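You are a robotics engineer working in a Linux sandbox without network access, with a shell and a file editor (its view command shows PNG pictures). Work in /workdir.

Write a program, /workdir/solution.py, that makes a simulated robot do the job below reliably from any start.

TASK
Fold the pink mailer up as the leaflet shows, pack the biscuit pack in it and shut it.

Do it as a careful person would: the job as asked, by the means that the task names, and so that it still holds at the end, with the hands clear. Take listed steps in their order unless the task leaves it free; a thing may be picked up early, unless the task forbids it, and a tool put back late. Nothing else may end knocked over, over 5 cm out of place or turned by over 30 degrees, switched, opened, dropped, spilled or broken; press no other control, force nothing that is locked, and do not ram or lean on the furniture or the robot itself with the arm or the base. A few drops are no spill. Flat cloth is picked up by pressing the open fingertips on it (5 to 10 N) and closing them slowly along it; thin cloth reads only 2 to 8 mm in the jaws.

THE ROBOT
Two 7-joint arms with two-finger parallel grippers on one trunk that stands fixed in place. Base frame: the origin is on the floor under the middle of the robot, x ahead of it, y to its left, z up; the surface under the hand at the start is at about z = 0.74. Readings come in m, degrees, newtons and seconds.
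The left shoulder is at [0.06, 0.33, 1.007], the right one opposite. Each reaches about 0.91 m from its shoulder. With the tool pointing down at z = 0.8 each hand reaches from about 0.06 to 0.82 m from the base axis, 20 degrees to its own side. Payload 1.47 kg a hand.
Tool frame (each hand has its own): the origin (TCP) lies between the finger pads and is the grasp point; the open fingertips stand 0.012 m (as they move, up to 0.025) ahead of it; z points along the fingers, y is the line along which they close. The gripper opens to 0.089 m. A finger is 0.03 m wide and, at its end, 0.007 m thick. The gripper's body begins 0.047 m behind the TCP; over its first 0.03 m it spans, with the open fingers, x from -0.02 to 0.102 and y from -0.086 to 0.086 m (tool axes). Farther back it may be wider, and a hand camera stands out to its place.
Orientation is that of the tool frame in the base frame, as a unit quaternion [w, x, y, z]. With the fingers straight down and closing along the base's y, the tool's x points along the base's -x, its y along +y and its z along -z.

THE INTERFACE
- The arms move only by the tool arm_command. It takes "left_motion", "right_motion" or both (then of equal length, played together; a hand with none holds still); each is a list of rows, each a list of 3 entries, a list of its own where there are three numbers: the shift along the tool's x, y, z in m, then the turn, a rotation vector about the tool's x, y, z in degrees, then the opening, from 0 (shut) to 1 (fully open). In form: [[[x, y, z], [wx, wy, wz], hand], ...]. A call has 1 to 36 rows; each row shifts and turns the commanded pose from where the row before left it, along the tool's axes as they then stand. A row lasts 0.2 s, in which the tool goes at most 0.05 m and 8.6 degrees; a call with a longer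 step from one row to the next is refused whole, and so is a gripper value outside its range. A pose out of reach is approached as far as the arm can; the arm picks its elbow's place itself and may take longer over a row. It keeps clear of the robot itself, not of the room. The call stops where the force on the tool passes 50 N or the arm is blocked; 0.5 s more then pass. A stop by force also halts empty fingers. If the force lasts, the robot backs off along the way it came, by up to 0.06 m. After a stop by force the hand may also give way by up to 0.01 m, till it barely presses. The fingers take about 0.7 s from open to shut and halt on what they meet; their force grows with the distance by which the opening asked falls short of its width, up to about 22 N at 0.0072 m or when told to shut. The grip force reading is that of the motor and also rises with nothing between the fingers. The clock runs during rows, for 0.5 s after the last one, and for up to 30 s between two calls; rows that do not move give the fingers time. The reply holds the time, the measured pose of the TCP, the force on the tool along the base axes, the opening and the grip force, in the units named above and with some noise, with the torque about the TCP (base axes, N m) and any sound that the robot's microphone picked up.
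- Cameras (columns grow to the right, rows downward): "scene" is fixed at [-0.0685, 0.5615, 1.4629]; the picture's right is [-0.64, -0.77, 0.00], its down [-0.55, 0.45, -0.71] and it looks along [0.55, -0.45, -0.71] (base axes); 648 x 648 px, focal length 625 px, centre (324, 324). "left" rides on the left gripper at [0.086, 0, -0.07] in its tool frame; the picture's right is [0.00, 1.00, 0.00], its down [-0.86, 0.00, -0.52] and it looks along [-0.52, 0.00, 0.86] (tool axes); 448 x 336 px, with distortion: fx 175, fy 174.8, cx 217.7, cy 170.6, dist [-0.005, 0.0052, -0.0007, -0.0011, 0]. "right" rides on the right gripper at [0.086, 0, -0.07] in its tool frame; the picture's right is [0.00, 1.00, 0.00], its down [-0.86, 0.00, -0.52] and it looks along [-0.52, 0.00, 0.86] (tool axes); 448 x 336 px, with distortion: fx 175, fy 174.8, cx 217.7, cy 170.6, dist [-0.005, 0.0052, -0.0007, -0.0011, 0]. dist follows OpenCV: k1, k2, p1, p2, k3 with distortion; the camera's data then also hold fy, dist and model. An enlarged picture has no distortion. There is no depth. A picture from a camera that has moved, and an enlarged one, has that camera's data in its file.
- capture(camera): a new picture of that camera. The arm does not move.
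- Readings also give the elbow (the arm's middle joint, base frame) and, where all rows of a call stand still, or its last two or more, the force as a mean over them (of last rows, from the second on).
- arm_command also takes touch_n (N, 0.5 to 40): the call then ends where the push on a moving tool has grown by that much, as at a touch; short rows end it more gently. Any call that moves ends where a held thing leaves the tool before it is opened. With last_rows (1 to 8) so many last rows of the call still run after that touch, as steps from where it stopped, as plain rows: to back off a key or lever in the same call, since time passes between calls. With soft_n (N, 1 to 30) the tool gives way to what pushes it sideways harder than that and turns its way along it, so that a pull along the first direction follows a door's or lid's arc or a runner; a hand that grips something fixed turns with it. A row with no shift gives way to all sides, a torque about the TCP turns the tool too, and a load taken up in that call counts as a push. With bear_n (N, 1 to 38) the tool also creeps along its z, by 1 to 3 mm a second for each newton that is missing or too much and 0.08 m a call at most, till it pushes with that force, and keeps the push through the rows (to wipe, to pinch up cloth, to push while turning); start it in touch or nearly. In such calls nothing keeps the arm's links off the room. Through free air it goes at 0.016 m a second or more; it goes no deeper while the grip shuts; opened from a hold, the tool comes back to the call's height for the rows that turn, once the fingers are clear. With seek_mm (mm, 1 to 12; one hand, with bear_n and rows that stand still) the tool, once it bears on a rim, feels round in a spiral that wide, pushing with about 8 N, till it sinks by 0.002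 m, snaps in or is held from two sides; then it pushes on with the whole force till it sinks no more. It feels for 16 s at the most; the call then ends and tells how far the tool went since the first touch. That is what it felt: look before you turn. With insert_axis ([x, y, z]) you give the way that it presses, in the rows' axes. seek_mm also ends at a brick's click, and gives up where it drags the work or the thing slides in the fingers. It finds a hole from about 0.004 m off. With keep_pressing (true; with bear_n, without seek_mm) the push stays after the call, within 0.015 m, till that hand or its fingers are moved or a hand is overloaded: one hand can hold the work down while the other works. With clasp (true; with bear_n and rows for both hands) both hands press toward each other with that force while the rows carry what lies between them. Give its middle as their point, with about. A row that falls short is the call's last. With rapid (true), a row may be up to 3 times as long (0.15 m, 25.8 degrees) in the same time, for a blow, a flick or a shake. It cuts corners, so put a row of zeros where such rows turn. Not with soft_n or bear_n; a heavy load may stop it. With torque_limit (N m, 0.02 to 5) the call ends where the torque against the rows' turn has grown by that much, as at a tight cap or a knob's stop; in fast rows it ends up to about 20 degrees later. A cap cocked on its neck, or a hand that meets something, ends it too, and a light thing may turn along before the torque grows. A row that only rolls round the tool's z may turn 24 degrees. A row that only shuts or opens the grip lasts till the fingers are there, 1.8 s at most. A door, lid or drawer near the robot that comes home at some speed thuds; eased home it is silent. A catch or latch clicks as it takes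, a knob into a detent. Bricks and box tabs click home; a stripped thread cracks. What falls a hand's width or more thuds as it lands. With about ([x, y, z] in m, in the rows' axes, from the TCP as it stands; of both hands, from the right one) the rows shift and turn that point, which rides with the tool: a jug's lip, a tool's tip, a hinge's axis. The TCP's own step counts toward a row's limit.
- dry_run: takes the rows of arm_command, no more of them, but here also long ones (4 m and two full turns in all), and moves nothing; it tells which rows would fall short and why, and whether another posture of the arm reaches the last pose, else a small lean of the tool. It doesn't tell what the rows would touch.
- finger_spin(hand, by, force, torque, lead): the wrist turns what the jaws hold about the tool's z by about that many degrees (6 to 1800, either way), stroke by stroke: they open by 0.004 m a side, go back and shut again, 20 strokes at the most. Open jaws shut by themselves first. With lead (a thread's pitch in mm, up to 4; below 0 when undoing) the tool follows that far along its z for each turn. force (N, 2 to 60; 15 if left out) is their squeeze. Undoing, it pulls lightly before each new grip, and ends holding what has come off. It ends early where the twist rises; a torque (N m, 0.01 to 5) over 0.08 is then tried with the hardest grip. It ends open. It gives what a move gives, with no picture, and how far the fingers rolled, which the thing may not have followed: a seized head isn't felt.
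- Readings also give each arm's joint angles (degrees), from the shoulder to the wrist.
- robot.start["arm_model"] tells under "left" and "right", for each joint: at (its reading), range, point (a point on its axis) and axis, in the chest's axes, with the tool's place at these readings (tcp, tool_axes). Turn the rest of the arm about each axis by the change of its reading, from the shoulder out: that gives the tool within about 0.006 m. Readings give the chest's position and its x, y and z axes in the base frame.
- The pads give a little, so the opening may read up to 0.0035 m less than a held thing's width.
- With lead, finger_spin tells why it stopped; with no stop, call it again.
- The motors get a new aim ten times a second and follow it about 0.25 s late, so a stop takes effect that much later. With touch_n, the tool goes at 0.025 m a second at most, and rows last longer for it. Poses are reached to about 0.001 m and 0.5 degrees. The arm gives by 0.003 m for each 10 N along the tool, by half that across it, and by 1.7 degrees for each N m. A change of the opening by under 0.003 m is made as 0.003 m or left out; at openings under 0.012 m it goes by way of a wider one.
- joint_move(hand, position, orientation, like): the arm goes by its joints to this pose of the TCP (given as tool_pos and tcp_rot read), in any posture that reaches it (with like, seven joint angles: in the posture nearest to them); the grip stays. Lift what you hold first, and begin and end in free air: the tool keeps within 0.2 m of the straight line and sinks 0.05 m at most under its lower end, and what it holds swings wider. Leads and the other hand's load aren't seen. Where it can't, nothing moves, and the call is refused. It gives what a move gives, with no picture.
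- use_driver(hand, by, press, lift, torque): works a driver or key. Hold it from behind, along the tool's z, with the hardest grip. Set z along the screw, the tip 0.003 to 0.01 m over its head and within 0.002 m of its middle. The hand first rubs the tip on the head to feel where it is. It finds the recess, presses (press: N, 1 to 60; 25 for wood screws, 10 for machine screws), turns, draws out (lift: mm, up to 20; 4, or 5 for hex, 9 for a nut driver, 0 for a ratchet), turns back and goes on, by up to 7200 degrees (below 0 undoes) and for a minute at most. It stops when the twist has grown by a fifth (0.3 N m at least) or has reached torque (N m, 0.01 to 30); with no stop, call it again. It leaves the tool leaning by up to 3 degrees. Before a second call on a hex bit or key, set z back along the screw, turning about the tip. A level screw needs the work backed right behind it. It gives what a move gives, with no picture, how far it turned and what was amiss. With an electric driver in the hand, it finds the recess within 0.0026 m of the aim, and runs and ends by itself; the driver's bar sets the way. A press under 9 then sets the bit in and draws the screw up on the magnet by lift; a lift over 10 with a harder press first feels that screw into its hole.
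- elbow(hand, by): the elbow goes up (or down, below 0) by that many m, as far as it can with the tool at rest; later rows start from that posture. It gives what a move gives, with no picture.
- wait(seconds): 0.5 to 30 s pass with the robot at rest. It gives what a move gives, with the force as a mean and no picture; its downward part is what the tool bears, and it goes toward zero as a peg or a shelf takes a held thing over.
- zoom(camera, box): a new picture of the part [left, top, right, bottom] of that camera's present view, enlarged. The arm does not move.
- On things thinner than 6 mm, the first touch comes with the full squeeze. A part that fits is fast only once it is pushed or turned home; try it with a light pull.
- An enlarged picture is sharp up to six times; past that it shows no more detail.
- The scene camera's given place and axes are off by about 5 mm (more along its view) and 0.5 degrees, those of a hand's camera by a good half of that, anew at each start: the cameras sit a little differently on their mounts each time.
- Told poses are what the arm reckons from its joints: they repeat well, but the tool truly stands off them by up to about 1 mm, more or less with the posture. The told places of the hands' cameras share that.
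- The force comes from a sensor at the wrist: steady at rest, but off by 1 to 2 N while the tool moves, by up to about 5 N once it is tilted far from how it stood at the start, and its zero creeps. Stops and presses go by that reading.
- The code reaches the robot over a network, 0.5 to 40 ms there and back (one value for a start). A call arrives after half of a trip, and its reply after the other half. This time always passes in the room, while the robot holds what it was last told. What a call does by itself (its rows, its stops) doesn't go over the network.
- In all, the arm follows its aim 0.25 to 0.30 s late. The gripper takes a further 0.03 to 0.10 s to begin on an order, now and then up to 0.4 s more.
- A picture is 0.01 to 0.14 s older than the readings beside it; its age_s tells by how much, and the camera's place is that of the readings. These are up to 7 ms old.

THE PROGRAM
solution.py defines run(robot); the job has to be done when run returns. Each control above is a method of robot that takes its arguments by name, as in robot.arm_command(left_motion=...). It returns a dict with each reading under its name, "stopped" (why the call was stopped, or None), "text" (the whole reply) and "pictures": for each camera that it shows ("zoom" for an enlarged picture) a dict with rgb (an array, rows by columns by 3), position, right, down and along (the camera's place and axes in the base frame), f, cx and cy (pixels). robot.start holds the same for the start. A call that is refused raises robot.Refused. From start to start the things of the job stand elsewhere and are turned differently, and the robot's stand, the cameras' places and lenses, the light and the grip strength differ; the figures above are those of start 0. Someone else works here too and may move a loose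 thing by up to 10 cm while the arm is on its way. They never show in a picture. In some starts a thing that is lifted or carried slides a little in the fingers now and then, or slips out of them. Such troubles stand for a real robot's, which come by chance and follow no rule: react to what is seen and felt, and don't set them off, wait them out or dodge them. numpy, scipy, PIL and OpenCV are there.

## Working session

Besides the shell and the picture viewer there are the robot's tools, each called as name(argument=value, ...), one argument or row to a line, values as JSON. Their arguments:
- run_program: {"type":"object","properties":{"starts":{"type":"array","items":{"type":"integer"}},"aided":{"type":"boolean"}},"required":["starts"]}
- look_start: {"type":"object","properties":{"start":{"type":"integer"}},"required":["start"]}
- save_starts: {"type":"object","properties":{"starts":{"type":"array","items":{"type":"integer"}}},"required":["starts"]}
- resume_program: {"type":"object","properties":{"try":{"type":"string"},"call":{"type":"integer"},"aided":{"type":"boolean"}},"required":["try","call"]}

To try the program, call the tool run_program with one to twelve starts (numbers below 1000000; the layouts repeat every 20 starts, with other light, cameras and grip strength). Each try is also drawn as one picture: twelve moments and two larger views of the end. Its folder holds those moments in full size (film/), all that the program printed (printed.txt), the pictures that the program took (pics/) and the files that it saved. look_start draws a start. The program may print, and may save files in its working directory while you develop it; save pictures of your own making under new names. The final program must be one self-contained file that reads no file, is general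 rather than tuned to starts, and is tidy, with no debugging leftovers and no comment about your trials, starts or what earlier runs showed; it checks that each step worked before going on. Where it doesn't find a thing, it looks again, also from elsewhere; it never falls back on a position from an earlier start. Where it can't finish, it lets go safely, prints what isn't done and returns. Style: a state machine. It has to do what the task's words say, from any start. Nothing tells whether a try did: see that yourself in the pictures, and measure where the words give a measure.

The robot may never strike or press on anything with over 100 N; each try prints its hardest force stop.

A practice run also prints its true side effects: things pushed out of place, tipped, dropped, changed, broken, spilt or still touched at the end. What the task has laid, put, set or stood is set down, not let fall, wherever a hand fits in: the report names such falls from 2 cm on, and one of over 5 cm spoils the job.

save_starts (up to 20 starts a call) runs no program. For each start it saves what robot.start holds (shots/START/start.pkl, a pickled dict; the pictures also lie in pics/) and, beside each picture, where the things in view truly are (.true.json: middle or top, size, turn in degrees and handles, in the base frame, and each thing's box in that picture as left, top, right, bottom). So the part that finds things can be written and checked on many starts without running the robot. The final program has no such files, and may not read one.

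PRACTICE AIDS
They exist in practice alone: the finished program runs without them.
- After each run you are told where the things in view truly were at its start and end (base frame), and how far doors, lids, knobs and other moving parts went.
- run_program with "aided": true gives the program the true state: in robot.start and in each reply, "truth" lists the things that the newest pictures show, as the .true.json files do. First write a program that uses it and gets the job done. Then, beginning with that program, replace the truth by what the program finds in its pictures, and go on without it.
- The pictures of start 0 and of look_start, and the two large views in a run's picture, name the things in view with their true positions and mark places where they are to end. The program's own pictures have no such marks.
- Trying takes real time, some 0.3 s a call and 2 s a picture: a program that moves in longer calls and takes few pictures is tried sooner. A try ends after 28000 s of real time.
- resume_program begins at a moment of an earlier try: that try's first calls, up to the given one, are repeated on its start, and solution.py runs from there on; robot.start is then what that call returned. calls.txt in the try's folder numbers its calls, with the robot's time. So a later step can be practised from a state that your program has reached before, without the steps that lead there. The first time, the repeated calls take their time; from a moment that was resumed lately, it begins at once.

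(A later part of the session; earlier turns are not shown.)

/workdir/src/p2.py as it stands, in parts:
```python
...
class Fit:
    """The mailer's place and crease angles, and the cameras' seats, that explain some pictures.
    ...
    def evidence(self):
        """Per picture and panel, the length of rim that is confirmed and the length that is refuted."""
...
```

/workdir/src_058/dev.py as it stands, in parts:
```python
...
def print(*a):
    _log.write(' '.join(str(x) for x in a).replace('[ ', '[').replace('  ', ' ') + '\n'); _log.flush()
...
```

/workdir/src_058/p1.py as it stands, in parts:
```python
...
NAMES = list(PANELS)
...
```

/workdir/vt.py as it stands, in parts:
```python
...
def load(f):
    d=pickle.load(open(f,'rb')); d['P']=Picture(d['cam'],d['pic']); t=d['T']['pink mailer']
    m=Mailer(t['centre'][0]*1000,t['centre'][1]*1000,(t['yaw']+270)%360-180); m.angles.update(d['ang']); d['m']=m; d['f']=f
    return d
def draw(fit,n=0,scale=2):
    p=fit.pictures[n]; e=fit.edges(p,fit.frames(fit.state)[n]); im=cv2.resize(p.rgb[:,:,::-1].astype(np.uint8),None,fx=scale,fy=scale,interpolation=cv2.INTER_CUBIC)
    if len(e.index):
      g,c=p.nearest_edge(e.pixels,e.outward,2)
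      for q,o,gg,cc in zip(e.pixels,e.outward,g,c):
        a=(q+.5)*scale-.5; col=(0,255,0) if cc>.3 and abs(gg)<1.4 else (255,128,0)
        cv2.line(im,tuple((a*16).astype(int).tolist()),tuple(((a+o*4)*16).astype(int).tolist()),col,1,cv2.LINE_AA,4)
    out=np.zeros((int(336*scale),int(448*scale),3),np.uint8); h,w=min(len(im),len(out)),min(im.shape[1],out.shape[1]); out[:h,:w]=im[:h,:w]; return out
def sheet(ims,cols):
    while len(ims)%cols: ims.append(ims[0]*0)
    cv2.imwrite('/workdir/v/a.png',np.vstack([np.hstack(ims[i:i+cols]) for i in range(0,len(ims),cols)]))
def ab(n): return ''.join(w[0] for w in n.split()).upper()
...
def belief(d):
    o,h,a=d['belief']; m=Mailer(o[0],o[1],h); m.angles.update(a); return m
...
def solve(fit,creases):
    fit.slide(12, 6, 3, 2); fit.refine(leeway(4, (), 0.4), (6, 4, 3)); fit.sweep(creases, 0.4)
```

run_program(
  starts=[121,123,124,128,132,137],
  aided=true,
)

```text
start 121: the program ran to its end; ended at 598 s after 284 calls; force stops 0; side effects: none; picture: runs/060_start121/film.png
truly, at the start (base frame, m): pink mailer middle [0.406, 0.167, 0.741], turned -64.0 degrees; biscuit pack middle [0.547, -0.172, 0.75], turned 123.0 degrees; pink mailer inside top [0.41, 0.169, 0.743], turned -64.0 degrees; pink mailer right inner wall middle [0.486, 0.007, 0.741], turned to 0.0 degrees (shut 90.0, open 0.0); pink mailer right wall top middle [0.473, 0.033, 0.741], turned to 0.0 degrees (shut 90.0, open 0.0); pink mailer right outer wall middle [0.459, 0.06, 0.741], turned to -0.0 degrees (shut 90.0, open 0.0); pink mailer right front ear middle [0.386, 0.032, 0.741], turned to -0.0 degrees (shut 90.0, open 0.0); pink mailer right back ear middle [0.526, 0.101, 0.741], turned to 0.0 degrees (shut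 90.0, open 0.0); pink mailer left outer wall middle [0.353, 0.275, 0.741], turned to -0.0 degrees (shut 90.0, open 0.0); pink mailer left back ear middle [0.426, 0.303, 0.741], turned to 0.0 degrees (shut 90.0, open 0.0); pink mailer left wall top middle [0.34, 0.302, 0.741], turned to 0.0 degrees (shut 90.0, open 0.0); pink mailer left inner wall middle [0.327, 0.328, 0.741], turned to 0.0 degrees (shut 90.0, open 0.0); pink mailer back wall middle [0.477, 0.202, 0.741], turned to -0.0 degrees (shut 90.0, open 0.0); pink mailer left front ear middle [0.287, 0.234, 0.741], turned to -0.0 degrees (shut 90.0, open 0.0); pink mailer front wall middle [0.336, 0.132, 0.741], turned to 0.0 degrees (shut 90.0, open 0.0); pink mailer left lid wing middle [0.502, 0.328, 0.741], turned to 0.0 degrees (shut 90.0, open 0.0)
truly, at the end (base frame, m): pink mailer middle [0.393, 0.209, 0.741], turned -116.0 degrees; biscuit pack middle [0.389, 0.213, 0.753], turned 63.0 degrees; pink mailer inside top [0.396, 0.207, 0.743], turned -116.0 degrees; pink mailer left wall top middle [0.432, 0.289, 0.795], turned to 81.0 degrees (shut 90.0, open 0.0); pink mailer left front ear middle [0.405, 0.303, 0.767], turned to 89.4 degrees (shut 90.0, open 0.0); pink mailer left outer wall middle [0.434, 0.292, 0.768], turned to 89.5 degrees (shut 90.0, open 0.0); pink mailer left inner wall middle [0.431, 0.286, 0.77], turned to 98.1 degrees (shut 90.0, open 0.0); pink mailer left lid wing middle [0.428, 0.28, 0.773], turned to 94.9 degrees (shut 90.0, open 0.0); pink mailer left back ear middle [0.458, 0.277, 0.766], turned to 89.5 degrees (shut 90.0, open 0.0); pink mailer lid middle [0.393, 0.208, 0.792], turned to 91.2 degrees (shut 90.0, open 0.0); pink mailer front wall middle [0.345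, 0.232, 0.768], turned to 89.1 degrees (shut 90.0, open 0.0); pink mailer tuck flap middle [0.348, 0.231, 0.767], turned to 88.3 degrees (shut 90.0, open 0.0); pink mailer right wall top middle [0.353, 0.128, 0.795], turned to 82.9 degrees (shut 90.0, open 0.0); pink mailer right back ear middle [0.379, 0.115, 0.766], turned to 89.5 degrees (shut 90.0, open 0.0); pink mailer back wall middle [0.439, 0.186, 0.768], turned to 91.4 degrees (shut 90.0, open 0.0); pink mailer right outer wall middle [0.351, 0.125, 0.768], turned to 89.5 degrees (shut 90.0, open 0.0)
truly, parts that move: pink mailer right inner wall turns from 90 (shut) to 0 (open) degrees: 0 at the start, 0 to 102.1 on the way, 96.2 at the end; pink mailer right wall top turns from 90 (shut) to 0 (open) degrees: 0 at the start, 0 to 98.3 on the way, 82.9 at the end; pink mailer right outer wall turns from 90 (shut) to 0 (open) degrees: -0 at the start, -0.1 to 90.6 on the way, 89.5 at the end; pink mailer right front ear turns from 90 (shut) to 0 (open) degrees: -0 at the start, -17.6 to 161.2 on the way, 89.4 at the end; pink mailer right back ear turns from 90 (shut) to 0 (open) degrees: 0 at the start, -42.9 to 165.7 on the way, 89.5 at the end; pink mailer left outer wall turns from 90 (shut) to 0 (open) degrees: -0 at the start, -0 to 90.5 on the way, 89.5 at the end; pink mailer left back ear turns from 90 (shut) to 0 (open) degrees: 0 at the start, -42.9 to 161.2 on the way, 89.5 at the end; pink mailer left wall top turns from 90 (shut) to 0 (open) degrees: 0 at the start, 0 to 99.2 on the way, 81 at the end

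start 123: the program ran to its end; ended at 723 s after 327 calls; force stops 0; side effects: none; picture: runs/060_start123/film.png
truly, at the start (base frame, m): pink mailer middle [0.411, 0.172, 0.741], turned -96.0 degrees; biscuit pack middle [0.588, -0.084, 0.75], turned 129.0 degrees; pink mailer inside top [0.415, 0.172, 0.743], turned -96.0 degrees; pink mailer left inner wall middle [0.429, 0.35, 0.741], turned to 0.0 degrees (shut 90.0, open 0.0); pink mailer left wall top middle [0.426, 0.321, 0.741], turned to 0.0 degrees (shut 90.0, open 0.0); pink mailer left back ear middle [0.5, 0.276, 0.741], turned to 0.0 degrees (shut 90.0, open 0.0); pink mailer left outer wall middle [0.423, 0.292, 0.741], turned to -0.0 degrees (shut 90.0, open 0.0); pink mailer left lid wing middle [0.578, 0.257, 0.741], turned to 0.0 degrees (shut 90.0, open 0.0); pink mailer left front ear middle [0.345, 0.292, 0.741], turned to -0.0 degrees (shut 90.0, open 0.0); pink mailer back wall middle [0.49, 0.164, 0.741], turned to -0.0 degrees (shut 90.0, open 0.0); pink mailer right inner wall middle [0.393, -0.006, 0.741], turned to 0.0 degrees (shut 90.0, open 0.0); pink mailer lid middle [0.567, 0.156, 0.741], turned to -0.0 degrees (shut 90.0, open 0.0); pink mailer right wall top middle [0.396, 0.023, 0.741], turned to 0.0 degrees (shut 90.0, open 0.0); pink mailer front wall middle [0.333, 0.18, 0.741], turned to -0.0 degrees (shut 90.0, open 0.0); pink mailer right back ear middle [0.477, 0.052, 0.741], turned to 0.0 degrees (shut 90.0, open 0.0); pink mailer right outer wall middle [0.399, 0.053, 0.741], turned to -0.0 degrees (shut 90.0, open 0.0)
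truly, at the end (base frame, m): pink mailer middle [0.401, 0.205, 0.741], turned -116.0 degrees; biscuit pack middle [0.588, -0.084, 0.75], turned 129.0 degrees; pink mailer inside top [0.405, 0.203, 0.743], turned -116.0 degrees; pink mailer left wall top middle [0.441, 0.286, 0.795], turned to 81.3 degrees (shut 90.0, open 0.0); pink mailer left lid wing middle [0.489, 0.252, 0.849], turned to 94.2 degrees (shut 90.0, open 0.0); pink mailer left front ear middle [0.414, 0.299, 0.767], turned to 89.5 degrees (shut 90.0, open 0.0); pink mailer left outer wall middle [0.442, 0.289, 0.768], turned to 89.5 degrees (shut 90.0, open 0.0); pink mailer left inner wall middle [0.439, 0.283, 0.77], turned to 97.8 degrees (shut 90.0, open 0.0); pink mailer right lid wing middle [0.419, 0.108, 0.849], turned to 97.6 degrees (shut 90.0, open 0.0); pink mailer left back ear middle [0.468, 0.273, 0.767], turned to 89.4 degrees (shut 90.0, open 0.0); pink mailer tuck flap middle [0.478, 0.167, 0.906], turned to 54.7 degrees (shut 90.0, open 0.0); pink mailer front wall middle [0.354, 0.228, 0.768], turned to 89.9 degrees (shut 90.0, open 0.0); pink mailer lid middle [0.469, 0.172, 0.84], turned to -25.0 degrees (shut 90.0, open 0.0); pink mailer right wall top middle [0.361, 0.124, 0.795], turned to 81.0 degrees (shut 90.0, open 0.0); pink mailer right back ear middle [0.388, 0.111, 0.767], turned to 89.4 degrees (shut 90.0, open 0.0); pink mailer right outer wall middle [0.36, 0.121, 0.768], turned to 89.5 degrees (shut 90.0, open 0.0)
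truly, parts that move: pink mailer left inner wall turns from 90 (shut) to 0 (open) degrees: 0 at the start, 0 to 109.4 on the way, 97.8 at the end; pink mailer left wall top turns from 90 (shut) to 0 (open) degrees: 0 at the start, 0 to 99.2 on the way, 81.3 at the end; pink mailer left back ear turns from 90 (shut) to 0 (open) degrees: 0 at the start, -39 to 160.7 on the way, 89.4 at the end; pink mailer left outer wall turns from 90 (shut) to 0 (open) degrees: -0 at the start, -0 to 90.5 on the way, 89.5 at the end; pink mailer left lid wing turns from 90 (shut) to 0 (open) degrees: 0 at the start, 0 to 162.3 on the way, 94.2 at the end; pink mailer left front ear turns from 90 (shut) to 0 (open) degrees: -0 at the start, -27.1 to 160.9 on the way, 89.5 at the end; pink mailer back wall turns from 90 (shut) to 0 (open) degrees: -0 at the start, -0 to 151.1 on the way, 89.3 at the end; pink mailer right inner wall turns from 90 (shut) to 0 (open) degrees: 0 at the start, 0 to 109 on the way, 98.2 at the end

start 124: the program ran to its end; ended at 692 s after 313 calls; force stops 0; side effects: none; picture: runs/060_start124/film.png
truly, at the start (base frame, m): pink mailer middle [0.387, 0.172, 0.741], turned -93.0 degrees; biscuit pack middle [0.534, -0.123, 0.75], turned -159.0 degrees; pink mailer inside top [0.391, 0.172, 0.743], turned -93.0 degrees; pink mailer right inner wall middle [0.377, -0.007, 0.741], turned to 0.0 degrees (shut 90.0, open 0.0); pink mailer left outer wall middle [0.393, 0.292, 0.741], turned to -0.0 degrees (shut 90.0, open 0.0); pink mailer right wall top middle [0.379, 0.022, 0.741], turned to 0.0 degrees (shut 90.0, open 0.0); pink mailer left wall top middle [0.395, 0.321, 0.741], turned to 0.0 degrees (shut 90.0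, open 0.0); pink mailer left front ear middle [0.315, 0.288, 0.741], turned to -0.0 degrees (shut 90.0, open 0.0); pink mailer left inner wall middle [0.397, 0.351, 0.741], turned to 0.0 degrees (shut 90.0, open 0.0); pink mailer right outer wall middle [0.38, 0.052, 0.741], turned to -0.0 degrees (shut 90.0, open 0.0); pink mailer left back ear middle [0.47, 0.28, 0.741], turned to 0.0 degrees (shut 90.0, open 0.0); pink mailer front wall middle [0.308, 0.176, 0.741], turned to -0.0 degrees (shut 90.0, open 0.0); pink mailer right back ear middle [0.458, 0.055, 0.741], turned to 0.0 degrees (shut 90.0, open 0.0); pink mailer right front ear middle [0.303, 0.063, 0.741], turned to -0.0 degrees (shut 90.0, open 0.0); pink mailer back wall middle [0.466, 0.167, 0.741], turned to -0.0 degrees (shut 90.0, open 0.0); pink mailer left lid wing middle [0.549, 0.264, 0.741], turned to 0.0 degrees (shut 90.0, open 0.0)
truly, at the end (base frame, m): pink mailer middle [0.387, 0.206, 0.741], turned -117.0 degrees; biscuit pack middle [0.385, 0.209, 0.753], turned -117.0 degrees; pink mailer inside top [0.39, 0.205, 0.743], turned -117.0 degrees; pink mailer left wall top middle [0.427, 0.287, 0.795], turned to 80.7 degrees (shut 90.0, open 0.0); pink mailer left front ear middle [0.4, 0.3, 0.767], turned to 89.5 degrees (shut 90.0, open 0.0); pink mailer left outer wall middle [0.429, 0.29, 0.768], turned to 89.5 degrees (shut 90.0, open 0.0); pink mailer left inner wall middle [0.425, 0.284, 0.77], turned to 98.4 degrees (shut 90.0, open 0.0); pink mailer left lid wing middle [0.423, 0.279, 0.773], turned to 92.8 degrees (shut 90.0, open 0.0); pink mailer left back ear middle [0.453, 0.274, 0.766], turned to 89.5 degrees (shut 90.0, open 0.0); pink mailer lid middle [0.387,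 0.206, 0.792], turned to 91.2 degrees (shut 90.0, open 0.0); pink mailer front wall middle [0.339, 0.23, 0.768], turned to 89.1 degrees (shut 90.0, open 0.0); pink mailer tuck flap middle [0.342, 0.229, 0.767], turned to 88.3 degrees (shut 90.0, open 0.0); pink mailer right wall top middle [0.346, 0.126, 0.795], turned to 80.9 degrees (shut 90.0, open 0.0); pink mailer right back ear middle [0.372, 0.113, 0.766], turned to 89.5 degrees (shut 90.0, open 0.0); pink mailer back wall middle [0.433, 0.183, 0.768], turned to 91.4 degrees (shut 90.0, open 0.0); pink mailer right outer wall middle [0.345, 0.123, 0.768], turned to 89.5 degrees (shut 90.0, open 0.0)
truly, parts that move: pink mailer right inner wall turns from 90 (shut) to 0 (open) degrees: 0 at the start, 0 to 109.4 on the way, 98.3 at the end; pink mailer left outer wall turns from 90 (shut) to 0 (open) degrees: -0 at the start, -0 to 90.5 on the way, 89.5 at the end; pink mailer right wall top turns from 90 (shut) to 0 (open) degrees: 0 at the start, 0 to 97.7 on the way, 80.9 at the end; pink mailer left wall top turns from 90 (shut) to 0 (open) degrees: 0 at the start, 0 to 99.2 on the way, 80.7 at the end; pink mailer left front ear turns from 90 (shut) to 0 (open) degrees: -0 at the start, -22.3 to 160.8 on the way, 89.5 at the end; pink mailer left inner wall turns from 90 (shut) to 0 (open) degrees: 0 at the start, 0 to 109.2 on the way, 98.4 at the end; pink mailer right outer wall turns from 90 (shut) to 0 (open) degrees: -0 at the start, -0.2 to 90.6 on the way, 89.5 at the end; pink mailer left back ear turns from 90 (shut) to 0 (open) degrees: 0 at the start, -37.1 to 160.5 on the way, 89.5 at the end

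start 128: the program ran to its end; ended at 668 s after 306 calls; force stops 1, the hardest at 50 N; side effects: none; picture: runs/060_start128/film.png
truly, at the start (base frame, m): pink mailer middle [0.312, 0.044, 0.741], turned -94.0 degrees; biscuit pack middle [0.453, -0.262, 0.75], turned -165.0 degrees; pink mailer inside top [0.316, 0.044, 0.743], turned -94.0 degrees; pink mailer right lid wing middle [0.462, -0.067, 0.741], turned to 0.0 degrees (shut 90.0, open 0.0); pink mailer left lid wing middle [0.475, 0.135, 0.741], turned to 0.0 degrees (shut 90.0, open 0.0); pink mailer left back ear middle [0.397, 0.152, 0.741], turned to 0.0 degrees (shut 90.0, open 0.0); pink mailer right inner wall middle [0.3, -0.134, 0.741], turned to 0.0 degrees (shut 90.0, open 0.0); pink mailer right back ear middle [0.382, -0.073, 0.741], turned to 0.0 degrees (shut 90.0, open 0.0); pink mailer lid middle [0.468, 0.034, 0.741], turned to -0.0 degrees (shut 90.0, open 0.0); pink mailer back wall middle [0.391, 0.039, 0.741], turned to -0.0 degrees (shut 90.0, open 0.0); pink mailer right wall top middle [0.302, -0.105, 0.741], turned to 0.0 degrees (shut 90.0, open 0.0); pink mailer left outer wall middle [0.32, 0.164, 0.741], turned to -0.0 degrees (shut 90.0, open 0.0); pink mailer tuck flap middle [0.541, 0.029, 0.741], turned to -0.0 degrees (shut 90.0, open 0.0); pink mailer left wall top middle [0.322, 0.194, 0.741], turned to 0.0 degrees (shut 90.0, open 0.0); pink mailer right outer wall middle [0.304, -0.075, 0.741], turned to -0.0 degrees (shut 90.0, open 0.0); tea towel middle [0.62, -0.477, 0.761], its own corners [[0.642, -0.392, 0.741], [0.565, -0.499, 0.741], [0.573, -0.562, 0.755], [0.71, -0.421, 0.741]], 23% lying open
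truly, at the end (base frame, m): pink mailer middle [0.393, 0.206, 0.741], turned -112.0 degrees; biscuit pack middle [0.392, 0.207, 0.753], turned -111.0 degrees; pink mailer inside top [0.397, 0.204, 0.743], turned -112.0 degrees; pink mailer left wall top middle [0.427, 0.289, 0.795], turned to 81.0 degrees (shut 90.0, open 0.0); pink mailer left front ear middle [0.399, 0.3, 0.767], turned to 89.5 degrees (shut 90.0, open 0.0); pink mailer left outer wall middle [0.429, 0.292, 0.768], turned to 89.5 degrees (shut 90.0, open 0.0); pink mailer left inner wall middle [0.426, 0.286, 0.77], turned to 98.1 degrees (shut 90.0, open 0.0); pink mailer left lid wing middle [0.424, 0.28, 0.773], turned to 92.8 degrees (shut 90.0, open 0.0); pink mailer left back ear middle [0.454, 0.278, 0.766], turned to 89.5 degrees (shut 90.0, open 0.0); pink mailer lid middle [0.394, 0.205, 0.792], turned to 91.2 degrees (shut 90.0, open 0.0); pink mailer front wall middle [0.344, 0.226, 0.768], turned to 89.1 degrees (shut 90.0, open 0.0); pink mailer tuck flap middle [0.347, 0.224, 0.767], turned to 88.3 degrees (shut 90.0, open 0.0); pink mailer right wall top middle [0.359, 0.122, 0.795], turned to 81.2 degrees (shut 90.0, open 0.0); pink mailer right back ear middle [0.386, 0.111, 0.766], turned to 89.5 degrees (shut 90.0, open 0.0); pink mailer back wall middle [0.441, 0.186, 0.768], turned to 91.4 degrees (shut 90.0, open 0.0); pink mailer right outer wall middle [0.358, 0.119, 0.768], turned to 89.5 degrees (shut 90.0, open 0.0)
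truly, parts that move: pink mailer right lid wing turns from 90 (shut) to 0 (open) degrees: 0 at the start, 0 to 163 on the way, 94.6 at the end; pink mailer left lid wing turns from 90 (shut) to 0 (open) degrees: 0 at the start, 0 to 160.3 on the way, 92.8 at the end; pink mailer left back ear turns from 90 (shut) to 0 (open) degrees: 0 at the start, -37.1 to 161.5 on the way, 89.5 at the end; pink mailer right inner wall turns from 90 (shut) to 0 (open) degrees: 0 at the start, 0 to 109.8 on the way, 97.9 at the end; pink mailer right back ear turns from 90 (shut) to 0 (open) degrees: 0 at the start, -37.1 to 163.3 on the way, 89.5 at the end; pink mailer lid turns from 90 (shut) to 0 (open) degrees: -0 at the start, -48.5 to 91.2 on the way, 91.2 at the end; pink mailer back wall turns from 90 (shut) to 0 (open) degrees: -0 at the start, -0 to 150.6 on the way, 91.4 at the end; pink mailer right wall top turns from 90 (shut) to 0 (open) degrees: 0 at the start, 0 to 98.8 on the way, 81.2 at the end

start 132: the program ran to its end; ended at 561 s after 264 calls; force stops 0; side effects: none; picture: runs/060_start132/film.png
truly, at the start (base frame, m): pink mailer middle [0.32, 0.181, 0.741], turned -101.0 degrees; biscuit pack middle [0.486, -0.204, 0.75], turned -151.0 degrees; pink mailer inside top [0.324, 0.18, 0.743], turned -101.0 degrees; pink mailer right lid wing middle [0.454, 0.05, 0.741], turned to 0.0 degrees (shut 90.0, open 0.0); pink mailer right back ear middle [0.374, 0.055, 0.741], turned to 0.0 degrees (shut 90.0, open 0.0); pink mailer right inner wall middle [0.285, 0.005, 0.741], turned to 0.0 degrees (shut 90.0, open 0.0); pink mailer left inner wall middle [0.356, 0.356, 0.741], turned to 0.0 degrees (shut 90.0, open 0.0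); pink mailer left back ear middle [0.419, 0.275, 0.741], turned to 0.0 degrees (shut 90.0, open 0.0); pink mailer right wall top middle [0.291, 0.034, 0.741], turned to 0.0 degrees (shut 90.0, open 0.0); pink mailer left wall top middle [0.35, 0.327, 0.741], turned to 0.0 degrees (shut 90.0, open 0.0); pink mailer left lid wing middle [0.495, 0.248, 0.741], turned to 0.0 degrees (shut 90.0, open 0.0); pink mailer right outer wall middle [0.296, 0.063, 0.741], turned to -0.0 degrees (shut 90.0, open 0.0); pink mailer left outer wall middle [0.344, 0.298, 0.741], turned to -0.0 degrees (shut 90.0, open 0.0); mailer leaflet middle [0.715, 0.08, 0.873], turned -90.0 degrees; pink mailer lid middle [0.474, 0.149, 0.741], turned to -0.0 degrees (shut 90.0, open 0.0); pink mailer tuck flap middle [0.546, 0.135, 0.741], turned to -0.0 degrees (shut 90.0, open 0.0)
truly, at the end (base frame, m): pink mailer middle [0.385, 0.206, 0.741], turned -115.0 degrees; pink mailer inside top [0.389, 0.205, 0.743], turned -115.0 degrees; pink mailer left wall top middle [0.423, 0.288, 0.795], turned to 80.9 degrees (shut 90.0, open 0.0); pink mailer left front ear middle [0.395, 0.301, 0.767], turned to 89.4 degrees (shut 90.0, open 0.0); pink mailer left outer wall middle [0.424, 0.291, 0.768], turned to 89.5 degrees (shut 90.0, open 0.0); pink mailer left inner wall middle [0.421, 0.285, 0.77], turned to 98.3 degrees (shut 90.0, open 0.0); pink mailer left lid wing middle [0.419, 0.279, 0.773], turned to 93.9 degrees (shut 90.0, open 0.0); pink mailer left back ear middle [0.449, 0.276, 0.766], turned to 89.5 degrees (shut 90.0, open 0.0); pink mailer lid middle [0.385, 0.206, 0.792], turned to 91.2 degrees (shut 90.0, open 0.0); pink mailer front wall middle [0.337, 0.228, 0.768],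 turned to 89.1 degrees (shut 90.0, open 0.0); pink mailer tuck flap middle [0.34, 0.227, 0.767], turned to 88.3 degrees (shut 90.0, open 0.0); pink mailer right wall top middle [0.347, 0.124, 0.795], turned to 80.7 degrees (shut 90.0, open 0.0); pink mailer right back ear middle [0.374, 0.112, 0.766], turned to 89.5 degrees (shut 90.0, open 0.0); pink mailer back wall middle [0.432, 0.185, 0.768], turned to 91.4 degrees (shut 90.0, open 0.0); pink mailer right outer wall middle [0.346, 0.121, 0.768], turned to 89.5 degrees (shut 90.0, open 0.0); pink mailer right inner wall middle [0.349, 0.128, 0.77], turned to 98.4 degrees (shut 90.0, open 0.0)
truly, parts that move: pink mailer right lid wing turns from 90 (shut) to 0 (open) degrees: 0 at the start, 0 to 162 on the way, 94 at the end; pink mailer right back ear turns from 90 (shut) to 0 (open) degrees: 0 at the start, -43.4 to 166.4 on the way, 89.5 at the end; pink mailer right inner wall turns from 90 (shut) to 0 (open) degrees: 0 at the start, 0 to 106.7 on the way, 98.4 at the end; pink mailer left inner wall turns from 90 (shut) to 0 (open) degrees: 0 at the start, 0 to 108.7 on the way, 98.3 at the end; pink mailer left back ear turns from 90 (shut) to 0 (open) degrees: 0 at the start, -43.4 to 161.5 on the way, 89.5 at the end; pink mailer right wall top turns from 90 (shut) to 0 (open) degrees: 0 at the start, 0 to 98.2 on the way, 80.7 at the end; pink mailer left wall top turns from 90 (shut) to 0 (open) degrees: 0 at the start, 0 to 99.1 on the way, 80.9 at the end; pink mailer left lid wing turns from 90 (shut) to 0 (open) degrees: 0 at the start, 0 to 162 on the way, 93.9 at the end

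start 137: the program ran to its end; ended at 578 s after 266 calls; force stops 0; side effects: none; picture: runs/060_start137/film.png
truly, at the start (base frame, m): pink mailer middle [0.326, 0.134, 0.741], turned -101.0 degrees; biscuit pack middle [0.45, -0.11, 0.75], turned 148.0 degrees; pink mailer inside top [0.33, 0.133, 0.743], turned -101.0 degrees; pink mailer right back ear middle [0.382, 0.009, 0.741], turned to 0.0 degrees (shut 90.0, open 0.0); pink mailer right inner wall middle [0.293, -0.042, 0.741], turned to 0.0 degrees (shut 90.0, open 0.0); pink mailer right lid wing middle [0.462, 0.006, 0.741], turned to 0.0 degrees (shut 90.0, open 0.0); pink mailer right wall top middle [0.298, -0.013, 0.741], turned to 0.0 degrees (shut 90.0, open 0.0); pink mailer right outer wall middle [0.304, 0.016, 0.741], turned to -0.0 degrees (shut 90.0, open 0.0); pink mailer back wall middle [0.404, 0.12, 0.741], turned to -0.0 degrees (shut 90.0, open 0.0); pink mailer right front ear middle [0.229, 0.038, 0.741], turned to -0.0 degrees (shut 90.0, open 0.0); pink mailer lid middle [0.48, 0.105, 0.741], turned to -0.0 degrees (shut 90.0, open 0.0); pink mailer left outer wall middle [0.348, 0.252, 0.741], turned to -0.0 degrees (shut 90.0, open 0.0); pink mailer left wall top middle [0.354, 0.281, 0.741], turned to 0.0 degrees (shut 90.0, open 0.0); pink mailer left back ear middle [0.423, 0.231, 0.741], turned to 0.0 degrees (shut 90.0, open 0.0); pink mailer left front ear middle [0.27, 0.259, 0.741], turned to -0.0 degrees (shut 90.0, open 0.0); pink mailer front wall middle [0.249, 0.149, 0.741], turned to -0.0 degrees (shut 90.0, open 0.0)
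truly, at the end (base frame, m): pink mailer middle [0.388, 0.208, 0.741], turned -119.0 degrees; biscuit pack middle [0.385, 0.214, 0.753], turned 61.0 degrees; pink mailer inside top [0.392, 0.206, 0.743], turned -119.0 degrees; pink mailer left wall top middle [0.432, 0.287, 0.795], turned to 81.0 degrees (shut 90.0, open 0.0); pink mailer left front ear middle [0.406, 0.301, 0.767], turned to 89.5 degrees (shut 90.0, open 0.0); pink mailer left outer wall middle [0.434, 0.29, 0.768], turned to 89.5 degrees (shut 90.0, open 0.0); pink mailer left inner wall middle [0.43, 0.284, 0.77], turned to 98.1 degrees (shut 90.0, open 0.0); pink mailer left lid wing middle [0.428, 0.278, 0.773], turned to 95.2 degrees (shut 90.0, open 0.0); pink mailer left back ear middle [0.458, 0.273, 0.766], turned to 89.5 degrees (shut 90.0, open 0.0); pink mailer lid middle [0.389, 0.208, 0.792], turned to 91.2 degrees (shut 90.0, open 0.0); pink mailer front wall middle [0.342, 0.234, 0.768], turned to 89.1 degrees (shut 90.0, open 0.0); pink mailer tuck flap middle [0.345, 0.232, 0.767], turned to 88.3 degrees (shut 90.0, open 0.0); pink mailer right wall top middle [0.345, 0.129, 0.795], turned to 81.1 degrees (shut 90.0, open 0.0); pink mailer right back ear middle [0.37, 0.115, 0.766], turned to 89.5 degrees (shut 90.0, open 0.0); pink mailer back wall middle [0.434, 0.183, 0.768], turned to 91.4 degrees (shut 90.0, open 0.0); pink mailer right outer wall middle [0.343, 0.126, 0.768], turned to 89.5 degrees (shut 90.0, open 0.0)
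truly, parts that move: pink mailer right back ear turns from 90 (shut) to 0 (open) degrees: 0 at the start, -41.1 to 164.1 on the way, 89.5 at the end; pink mailer right inner wall turns from 90 (shut) to 0 (open) degrees: 0 at the start, 0 to 109.6 on the way, 98 at the end; pink mailer right lid wing turns from 90 (shut) to 0 (open) degrees: 0 at the start, 0 to 163 on the way, 94.5 at the end; pink mailer right wall top turns from 90 (shut) to 0 (open) degrees: 0 at the start, 0 to 98.7 on the way, 81.1 at the end; pink mailer right outer wall turns from 90 (shut) to 0 (open) degrees: -0 at the start, -0.2 to 90.6 on the way, 89.5 at the end; pink mailer back wall turns from 90 (shut) to 0 (open) degrees: -0 at the start, -0 to 151.6 on the way, 91.4 at the end; pink mailer right front ear turns from 90 (shut) to 0 (open) degrees: -0 at the start, -27.2 to 160 on the way, 89.4 at the end; pink mailer lid turns from 90 (shut) to 0 (open) degrees: -0 at the start, -48.6 to 91.2 on the way, 91.2 at the end
```

```bash
cd /workdir; ./LL
```

```text
# runs/060_start121
REPEAT == crease_front call 51 t=79 |  look 51 408 169 27 e[-0.8 0.8 -0.7] 1356/350 F=4+0 B=18-0
The mailer is folded, packed and shut.
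end t=598 393 209 -26 t0 B=91 F=89 LBE=90 LFE=89 LI=98 LO=90 LT=81 LW=95 L=91 RBE=90 RFE=89 RI=96 RO=90 RT=83 RW=96 T=88
# runs/060_start123
REPEAT == fold_wing right call 212 t=456 |  look 212 401 205 -26 e[1.4 0.3 -0.4] 1146/275 L=-1-2 RW=75+1
 BAD look 230 401 205 -26 e[1.2 -0.2 -0.4] 752/652 L=-25+1 T=55+0
Setback in "fold tuck": the mailer is not as it was expected
REPEAT == fold_tuck call 244 t=549 |  look 242 401 205 -26 e[0.7 -0.1 -0.4] 2427/462 L=-25-2 LO=90+2 T=55+2 LW=94+1 F=90+0 RW=98-0 RO=90+2 B=89+1
 BAD look 249 401 205 -26 e[0.7 -0.1 -0.4] 624/243
Setback in "fold tuck": the mailer is not as it was expected
REPEAT == fold_tuck call 262 t=590 |  look 260 401 205 -26 e[0.8 0. -0.4] 2433/466 L=-25-2 LO=90+1 T=55+3 LW=94+1 F=90+0 RW=98+0 RO=90+2 B=89+1
 BAD look 267 401 205 -26 e[0.8 0. -0.4] 618/240
Setback in "fold tuck": the mailer is not as it was expected
REPEAT == fold_tuck call 280 t=629 |  look 278 401 205 -26 e[0.6 -0.1 -0.4] 2434/478 L=-25-2 LO=90+2 T=55+3 LW=94+1 F=90+1 RW=98+0 RO=90+2 B=89+1
 BAD look 285 401 205 -26 e[0.6 -0.1 -0.4] 611/257
Setback in "fold tuck": the mailer is not as it was expected
REPEAT == fold_tuck call 298 t=669 |  look 296 401 205 -26 e[0.7 -0.1 -0.5] 2438/458 L=-25-2 LO=90+2 T=55+3 LW=94+1 F=90+0 RW=98-0 RO=90+2 B=89+1
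 BAD look 303 401 205 -26 e[0.7 -0.1 -0.5] 613/253
Setback in "fold tuck": the mailer is not as it was expected
REPEAT == fold_tuck call 316 t=710 |  look 314 401 205 -26 e[0.9 0.1 -0.4] 2452/451 L=-25-2 LO=90+2 T=55+3 LW=94+1 F=90+0 RW=98-0 RO=90+2 B=89+1
 BAD look 321 401 205 -26 e[0.9 0.1 -0.4] 635/273
Setback in "fold tuck": the mailer is not as it was expected
Not done: the step "fold tuck" and all after it, up to shutting the packed mailer.
end t=723 401 205 -26 t0 B=89 F=90 LBE=89 LFE=90 LI=98 LO=90 LT=81 LW=94 L=-25 RBE=89 RFE=90 RI=98 RO=90 RT=81 RW=98 T=55
# runs/060_start124
 BAD look 221 389 204 -27 e[1.9 -0.6 -0.2] 866/591 L=-26+2 T=55-0
Setback in "fold tuck": the mailer is not as it was expected
REPEAT == fold_tuck call 235 t=528 |  look 233 389 203 -27 e[0.8 0.8 -0.1] 2453/412 RW=94-0 F=90+0 LW=93+1 RO=90+1 LO=90+2 L=-26-2 T=55+2 B=89+1
 BAD look 240 389 203 -27 e[0.8 0.8 -0.1] 719/290
Setback in "fold tuck": the mailer is not as it was expected
REPEAT == fold_tuck call 253 t=569 |  look 251 389 203 -27 e[0.9 0.6 -0.1] 2448/418 RW=94-0 F=90+0 LW=93+1 RO=90+1 LO=90+2 L=-26-2 T=55+3 B=89+1
The mailer is folded, packed and shut.
end t=692 387 206 -27 t0 B=91 F=89 LBE=90 LFE=90 LI=98 LO=90 LT=81 LW=93 L=91 RBE=90 RFE=89 RI=98 RO=90 RT=81 RW=94 T=88
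# runs/060_start128
REPEAT == crease_back call 38 t=61 |  look 38 312 45 -4 e[-1. -0.2 1.2] 1267/313 F=0+1 B=0+0
 STOP 60 stopped in row 6 (left hand): the force on the tool passed its limit at 50 N (the readings are from after the
Setback in "crease front": stopped in row 6 (left hand): the force on the tool passed its limit at 50 N (the readings are from after the stop); the commanded pose is now the measured one
REPEAT == crease_front call 75 t=130 |  look 73 313 45 -2 e[0.2 -0.  0.7] 2411/123 F=1-0 B=18+1
The mailer is folded, packed and shut.
end t=668 393 206 -22 t0 B=91 F=89 LBE=90 LFE=90 LI=98 LO=90 LT=81 LW=93 L=91 RBE=90 RFE=90 RI=98 RO=90 RT=81 RW=95 T=88
# runs/060_start132
The mailer is folded, packed and shut.
end t=561 385 206 -25 t0 B=91 F=89 LBE=90 LFE=89 LI=98 LO=90 LT=81 LW=94 L=91 RBE=90 RFE=90 RI=98 RO=90 RT=81 RW=94 T=88
# runs/060_start137
 STOP 148 stopped in row 19 (right hand): the held thing left the tool; the commanded pose is now the measured one
The mailer is folded, packed and shut.
end t=578 388 208 -29 t0 B=91 F=89 LBE=90 LFE=90 LI=98 LO=90 LT=81 LW=95 L=91 RBE=90 RFE=89 RI=98 RO=90 RT=81 RW=94 T=88
```

```bash
cd /workdir; cat > ov.py <<'E'
"""ov.py cols scale run/vNNN.pkl... overlay of the refit (belief start) -> v/a.png"""
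exec(open('/workdir/vt.py').read())
def seats_of(r):
    s=sorted(glob.glob(r+'/s*.pkl')); return pickle.load(open(s[-1],'rb'))['eyes']['seats']
ims=[]
for f in sys.argv[3:]:
    d=load(f); fit=Fit([d['P']],belief(d),seats_of(os.path.dirname(f)))
    if d['tag']: solve(fit,d['tag'][1])
    print(f,d['state'],fit.evidence().sum((1,2)),'roll %.1f'%fit.state['roll'],[(ab(a),int(b),int(c)) for a,b,c in zip(NAMES,*fit.evidence().sum(1)) if b+c>25])
    ims.append(draw(fit,0,float(sys.argv[2])))
sheet(ims,int(sys.argv[1]))
E
python ov.py 2 1.5 runs/060_start123/v230.pkl runs/060_start123/v249.pkl runs/060_start124/v221.pkl runs/060_start124/v240.pkl; grep -A3 "== fold_tuck" runs/060_*/log.txt | grep -c .; for r in runs/060* runs/053*; do grep -B1 "== pack" $r/log.txt | head -1; done
```

```text
runs/060_start123/v230.pkl ('fold_tuck',) [752.1 652.4] roll 0.1 [('B', 0, 62), ('F', 126, 333), ('T', 207, 33), ('LW', 57, 48), ('LO', 3, 38), ('LT', 29, 7), ('LI', 6, 30), ('RW', 225, 18), ('RO', 89, 56)]
runs/060_start123/v249.pkl ('fold_tuck',) [0. 0.] roll 0.0 []
runs/060_start124/v221.pkl ('fold_tuck',) [866.4 590.9] roll 0.1 [('B', 0, 57), ('F', 145, 303), ('T', 244, 10), ('LW', 66, 67), ('LO', 8, 28), ('LT', 34, 7), ('LI', 20, 17), ('RW', 249, 9), ('RO', 91, 51)]
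runs/060_start124/v240.pkl ('fold_tuck',) [0. 0.] roll 0.0 []
64
 look 234 401 204 -27 e[0.6 0.1 -0.5] 1285/345 L=-25-1 T=55+2
 look 268 390 203 -27 e[1.6 0.6 -0. ] 1283/203 L=-24-2 T=56+2
 look 260 392 208 -23 e[0.2 1.4 0.9] 1322/222 L=-25-1 T=55+2
 look 218 391 203 -25 e[0.1 0.5 -0.2] 1289/309 L=-26-2 T=55+2
 look 220 391 204 -28 e[2.3 -0.7 -0.7] 1252/341 L=-26-2 T=55+2
 look 239 401 210 -27 e[0.5 0.5 -0.2] 1305/268 L=-25-1 T=55+2
 look 236 412 208 -28 e[0.8 0.1 0.1] 1275/229 L=-25-1 T=55+2
```

View /workdir/v/a.png

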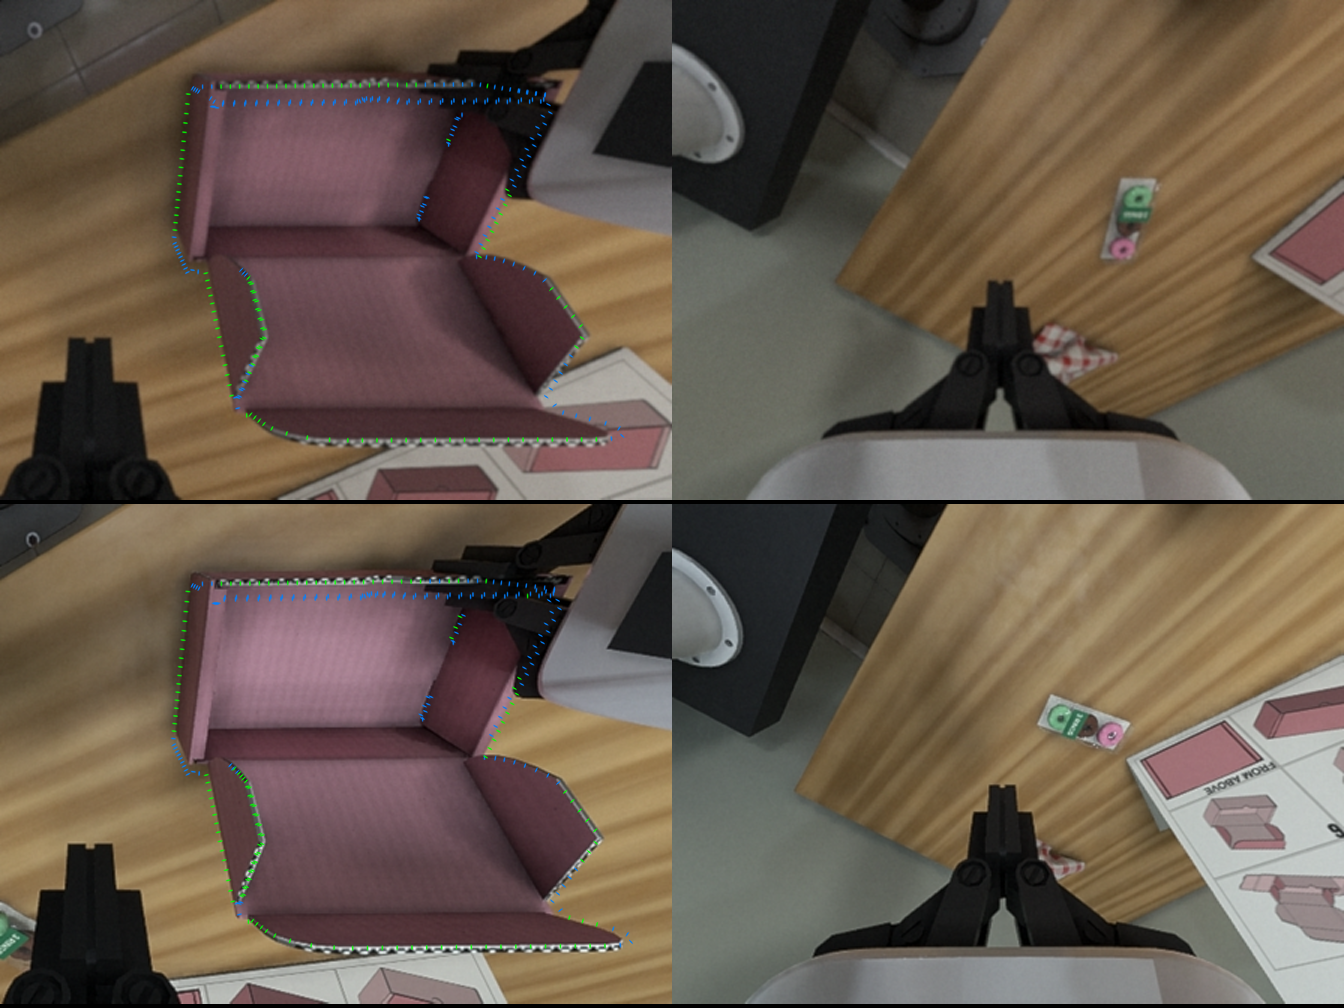

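```bash
cd /workdir && f(){ grep -v "^ jm" $1 | sed -n "$2" | cut -c1-120; }; echo 121; f runs/060_start121/log.txt 3,48p; echo 128; f runs/060_start128/log.txt 3,52p
```

```text
121
 calib 406 167 26 e[1.7 1.3 0.1] 2118/165 
== crease_back call 16 t=24
  19 l [-0.2 -2.6 20.7] w0.0
  20 l [-0.6 -0.6 23.9] w0.0
 look 24 406 167 26 e[0.8 0.5 -0. ] 1144/421 F=-0+1 B=0-0
  26 r [-0.8 -1.  3.9] w44.0
  28 r [-10.9 -2.  5.5] w46.5
  29 r [-7.9 -1.4 6.9] w45.5
  30 r [-8.7 -2.  3.6] w46.0
  34 l [-1.3 -2.8 25.4] w0.0
  35 l [-0.6 -1.3 27.7] w0.0
  36 l [-1.1 1. 31. ] w0.0
 look 38 406 167 26 e[0.1 1.2 -0. ] 1266/381 F=1-0 B=18-0
== crease_front call 38 t=59
 look 40 406 167 26 e[0.1 1.1 -0. ] 1280/361 F=1-0 B=18-0
  42 r [-14.2 -2.3  7.1] w47.5
  48 l [-0.1 -6.5 29.1] w0.0
  49 l [-0.4 -0.2 31. ] w0.0
 look 51 408 169 27 e[-0.8 0.8 -0.7] 1356/350 F=4+0 B=18-0
== crease_front call 51 t=79
  54 l [-0.7 -3.4 26.9] w0.0
  55 l [-0.5 -1.5 27.4] w0.0
  56 l [-0.4 -0. 28. ] w0.0
 look 58 407 169 27 e[0.2 0.4 -0.6] 1262/370 F=4-0 B=18-0
  60 r [-15.2 -2.3  9.8] w48.0
  61 r [-15.2 -2.  5.9] w47.5
  62 r [-8.7 -0.9 2. ] w46.0
  66 l [-0.7 -6.4 32. ] w0.0
  67 l [-0.7 -0.4 30.8] w0.0
 look 69 408 170 27 e[-0.5 1.3 -0.3] 1362/353 F=16+0 B=18-0
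== fold_front call 69 t=107
  70 r [-0.4 -0.5 2.2] w44.5
  71 r [-5.8 -1.3 11.2] w46.0
 look 76 412 171 30 e[0.5 1.1 -0.4] 1774/438 F=84+1 B=18+0
== fold_back call 76 t=126
  80 r [1.6 0.7 21.9] w0.0
  81 r [-0.1 0.5 26.3] w0.0
  83 l [0.1 -0. -0.2] w0.0 [-24 -8 29 133 13 67 116]
  84 l [4.1 -1.2 1. ] w0.0
  85 l [3. -1.1 1.1] w0.0 [-16 30 32 113  7 63 130]
  86 l [6.3 5.9 23.4] w0.0 [-15 29 31 116  6 60 130]
  88 l [-0.2 0.2 0. ] w0.0 [-16 50 28 79  5 90 127]
 look 92 412 171 30 e[0.2 2.1 -0.3] 1605/317 F=84+1 B=89-0 L=1+1
== carry call 92 t=170
 look 99 412 171 30 e[-0.1 1.6 -0.3] 1447/314 
 look 103 401 204 -26 e[-1.4 2.4 -0.4] 1255/263 B=84-0 L=1+1
128
 calib 312 44 -4 e[1.3 -0.2 1. ] 2536/92 
== crease_back call 16 t=26
  19 l [-0.6 -2.8 22.6] w0.0
  20 l [-0.1 -1.9 24.7] w0.0
  21 l [-0.  0.2 25.1] w0.0
 look 25 312 44 -4 e[0.2 0.5 0.9] 1138/330 F=-0+1 B=0+0
  27 r [-0.1 -1.9 3.8] w44.8
  29 r [-12.2 -0.6  3.3] w47.1
  35 l [-1.5 -4.1 26.8] w0.0
  36 l [-1. -0.6 30.2] w0.0
 look 38 312 45 -4 e[-1. -0.2 1.2] 1267/313 F=0+1 B=0+0
== crease_back call 38 t=61
  41 l [0.3 -2.4 22.7] w0.0
  42 l [-0.5 0.3 25.8] w0.0
 look 44 311 45 -4 e[0.7 -0.3 1.2] 1154/318 F=0+1 B=0-0
  46 r [-11.4 -0.4  2.4] w46.7
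  47 r [-8.3 -4.7 7.8] w46.4
  48 r [-6.8 -1.3 2.8] w46.0
  52 l [-0.8 -3.8 26.9] w0.0
  53 l [-1.4 -0.6 30.5] w0.0
  54 l [-0.5 -1.4 28. ] w0.0
 look 56 310 45 -3 e[0.3 0.5 0.9] 1230/384 F=1+1 B=18+0
== crease_front call 56 t=89
 look 58 310 45 -3 e[0.3 0.5 0.9] 1219/394 F=1+1 B=18+0
 STOP 60 stopped in row 6 (left hand): the force on the tool passed its limit at 50 N (the readings are from after the 
Setback in "crease front": stopped in row 6 (left hand): the force on the tool passed its limit at 50 N (the readings ar
 search True 69 313 45 -2 e[2.2 -0.3 0.7] 2381/209 B=18-0 F=1+0
 look 73 313 45 -2 e[0.2 -0.  0.7] 2411/123 F=1-0 B=18+1
== crease_front call 75 t=130
  78 l [-0.3 -1.2 27.7] w0.8
 look 82 313 45 -2 e[-0.3 0.3 0.7] 1201/415 F=1+1 B=18+0
  84 r [-15.2 -1.  4.7] w47.5
  85 r [-13.4 -3.5  5.8] w47.5
  86 r [-7.4 -2.4 2.7] w46.4
  90 l [-0.7 -2. 32.3] w1.1
  91 l [0.1 -1. 27.3] w1.1
 look 93 312 45 -1 e[0.4 0.5 0.9] 1398/493 F=18+1 B=18-0
== fold_front call 93 t=160
  95 r [-3.2 0.6 6.5] w45.6
 look 100 326 41 7 e[0. 1.9 1.1] 1256/704 F=77+1 B=18-0
== fold_back call 100 t=179
  104 r [-1.3 4.3 34.5] w0.0
  105 r [-2.4 0.4 30.9] w0.0
  106 r [-1.5 -1.2 27.9] w0.0
  107 r [0.1 -0.4 26.7] w0.0
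  109 l [0.2 -0.4 -0.3] w0.0 [ 1 -8 26 133 13 67 118]
  110 l [2.8 -1.3 0.7] w0.0
  111 l [2.6 -1.9 1.5] w0.0 [ 9 29 27 112 10 64 129]
  112 l [5.4 5.7 22.3] w0.4 [11 28 27 115  9 60 130]
 look 118 325 41 7 e[1.7 1.1 1.2] 1538/422 F=77+1 B=88-0 L=1-0
```

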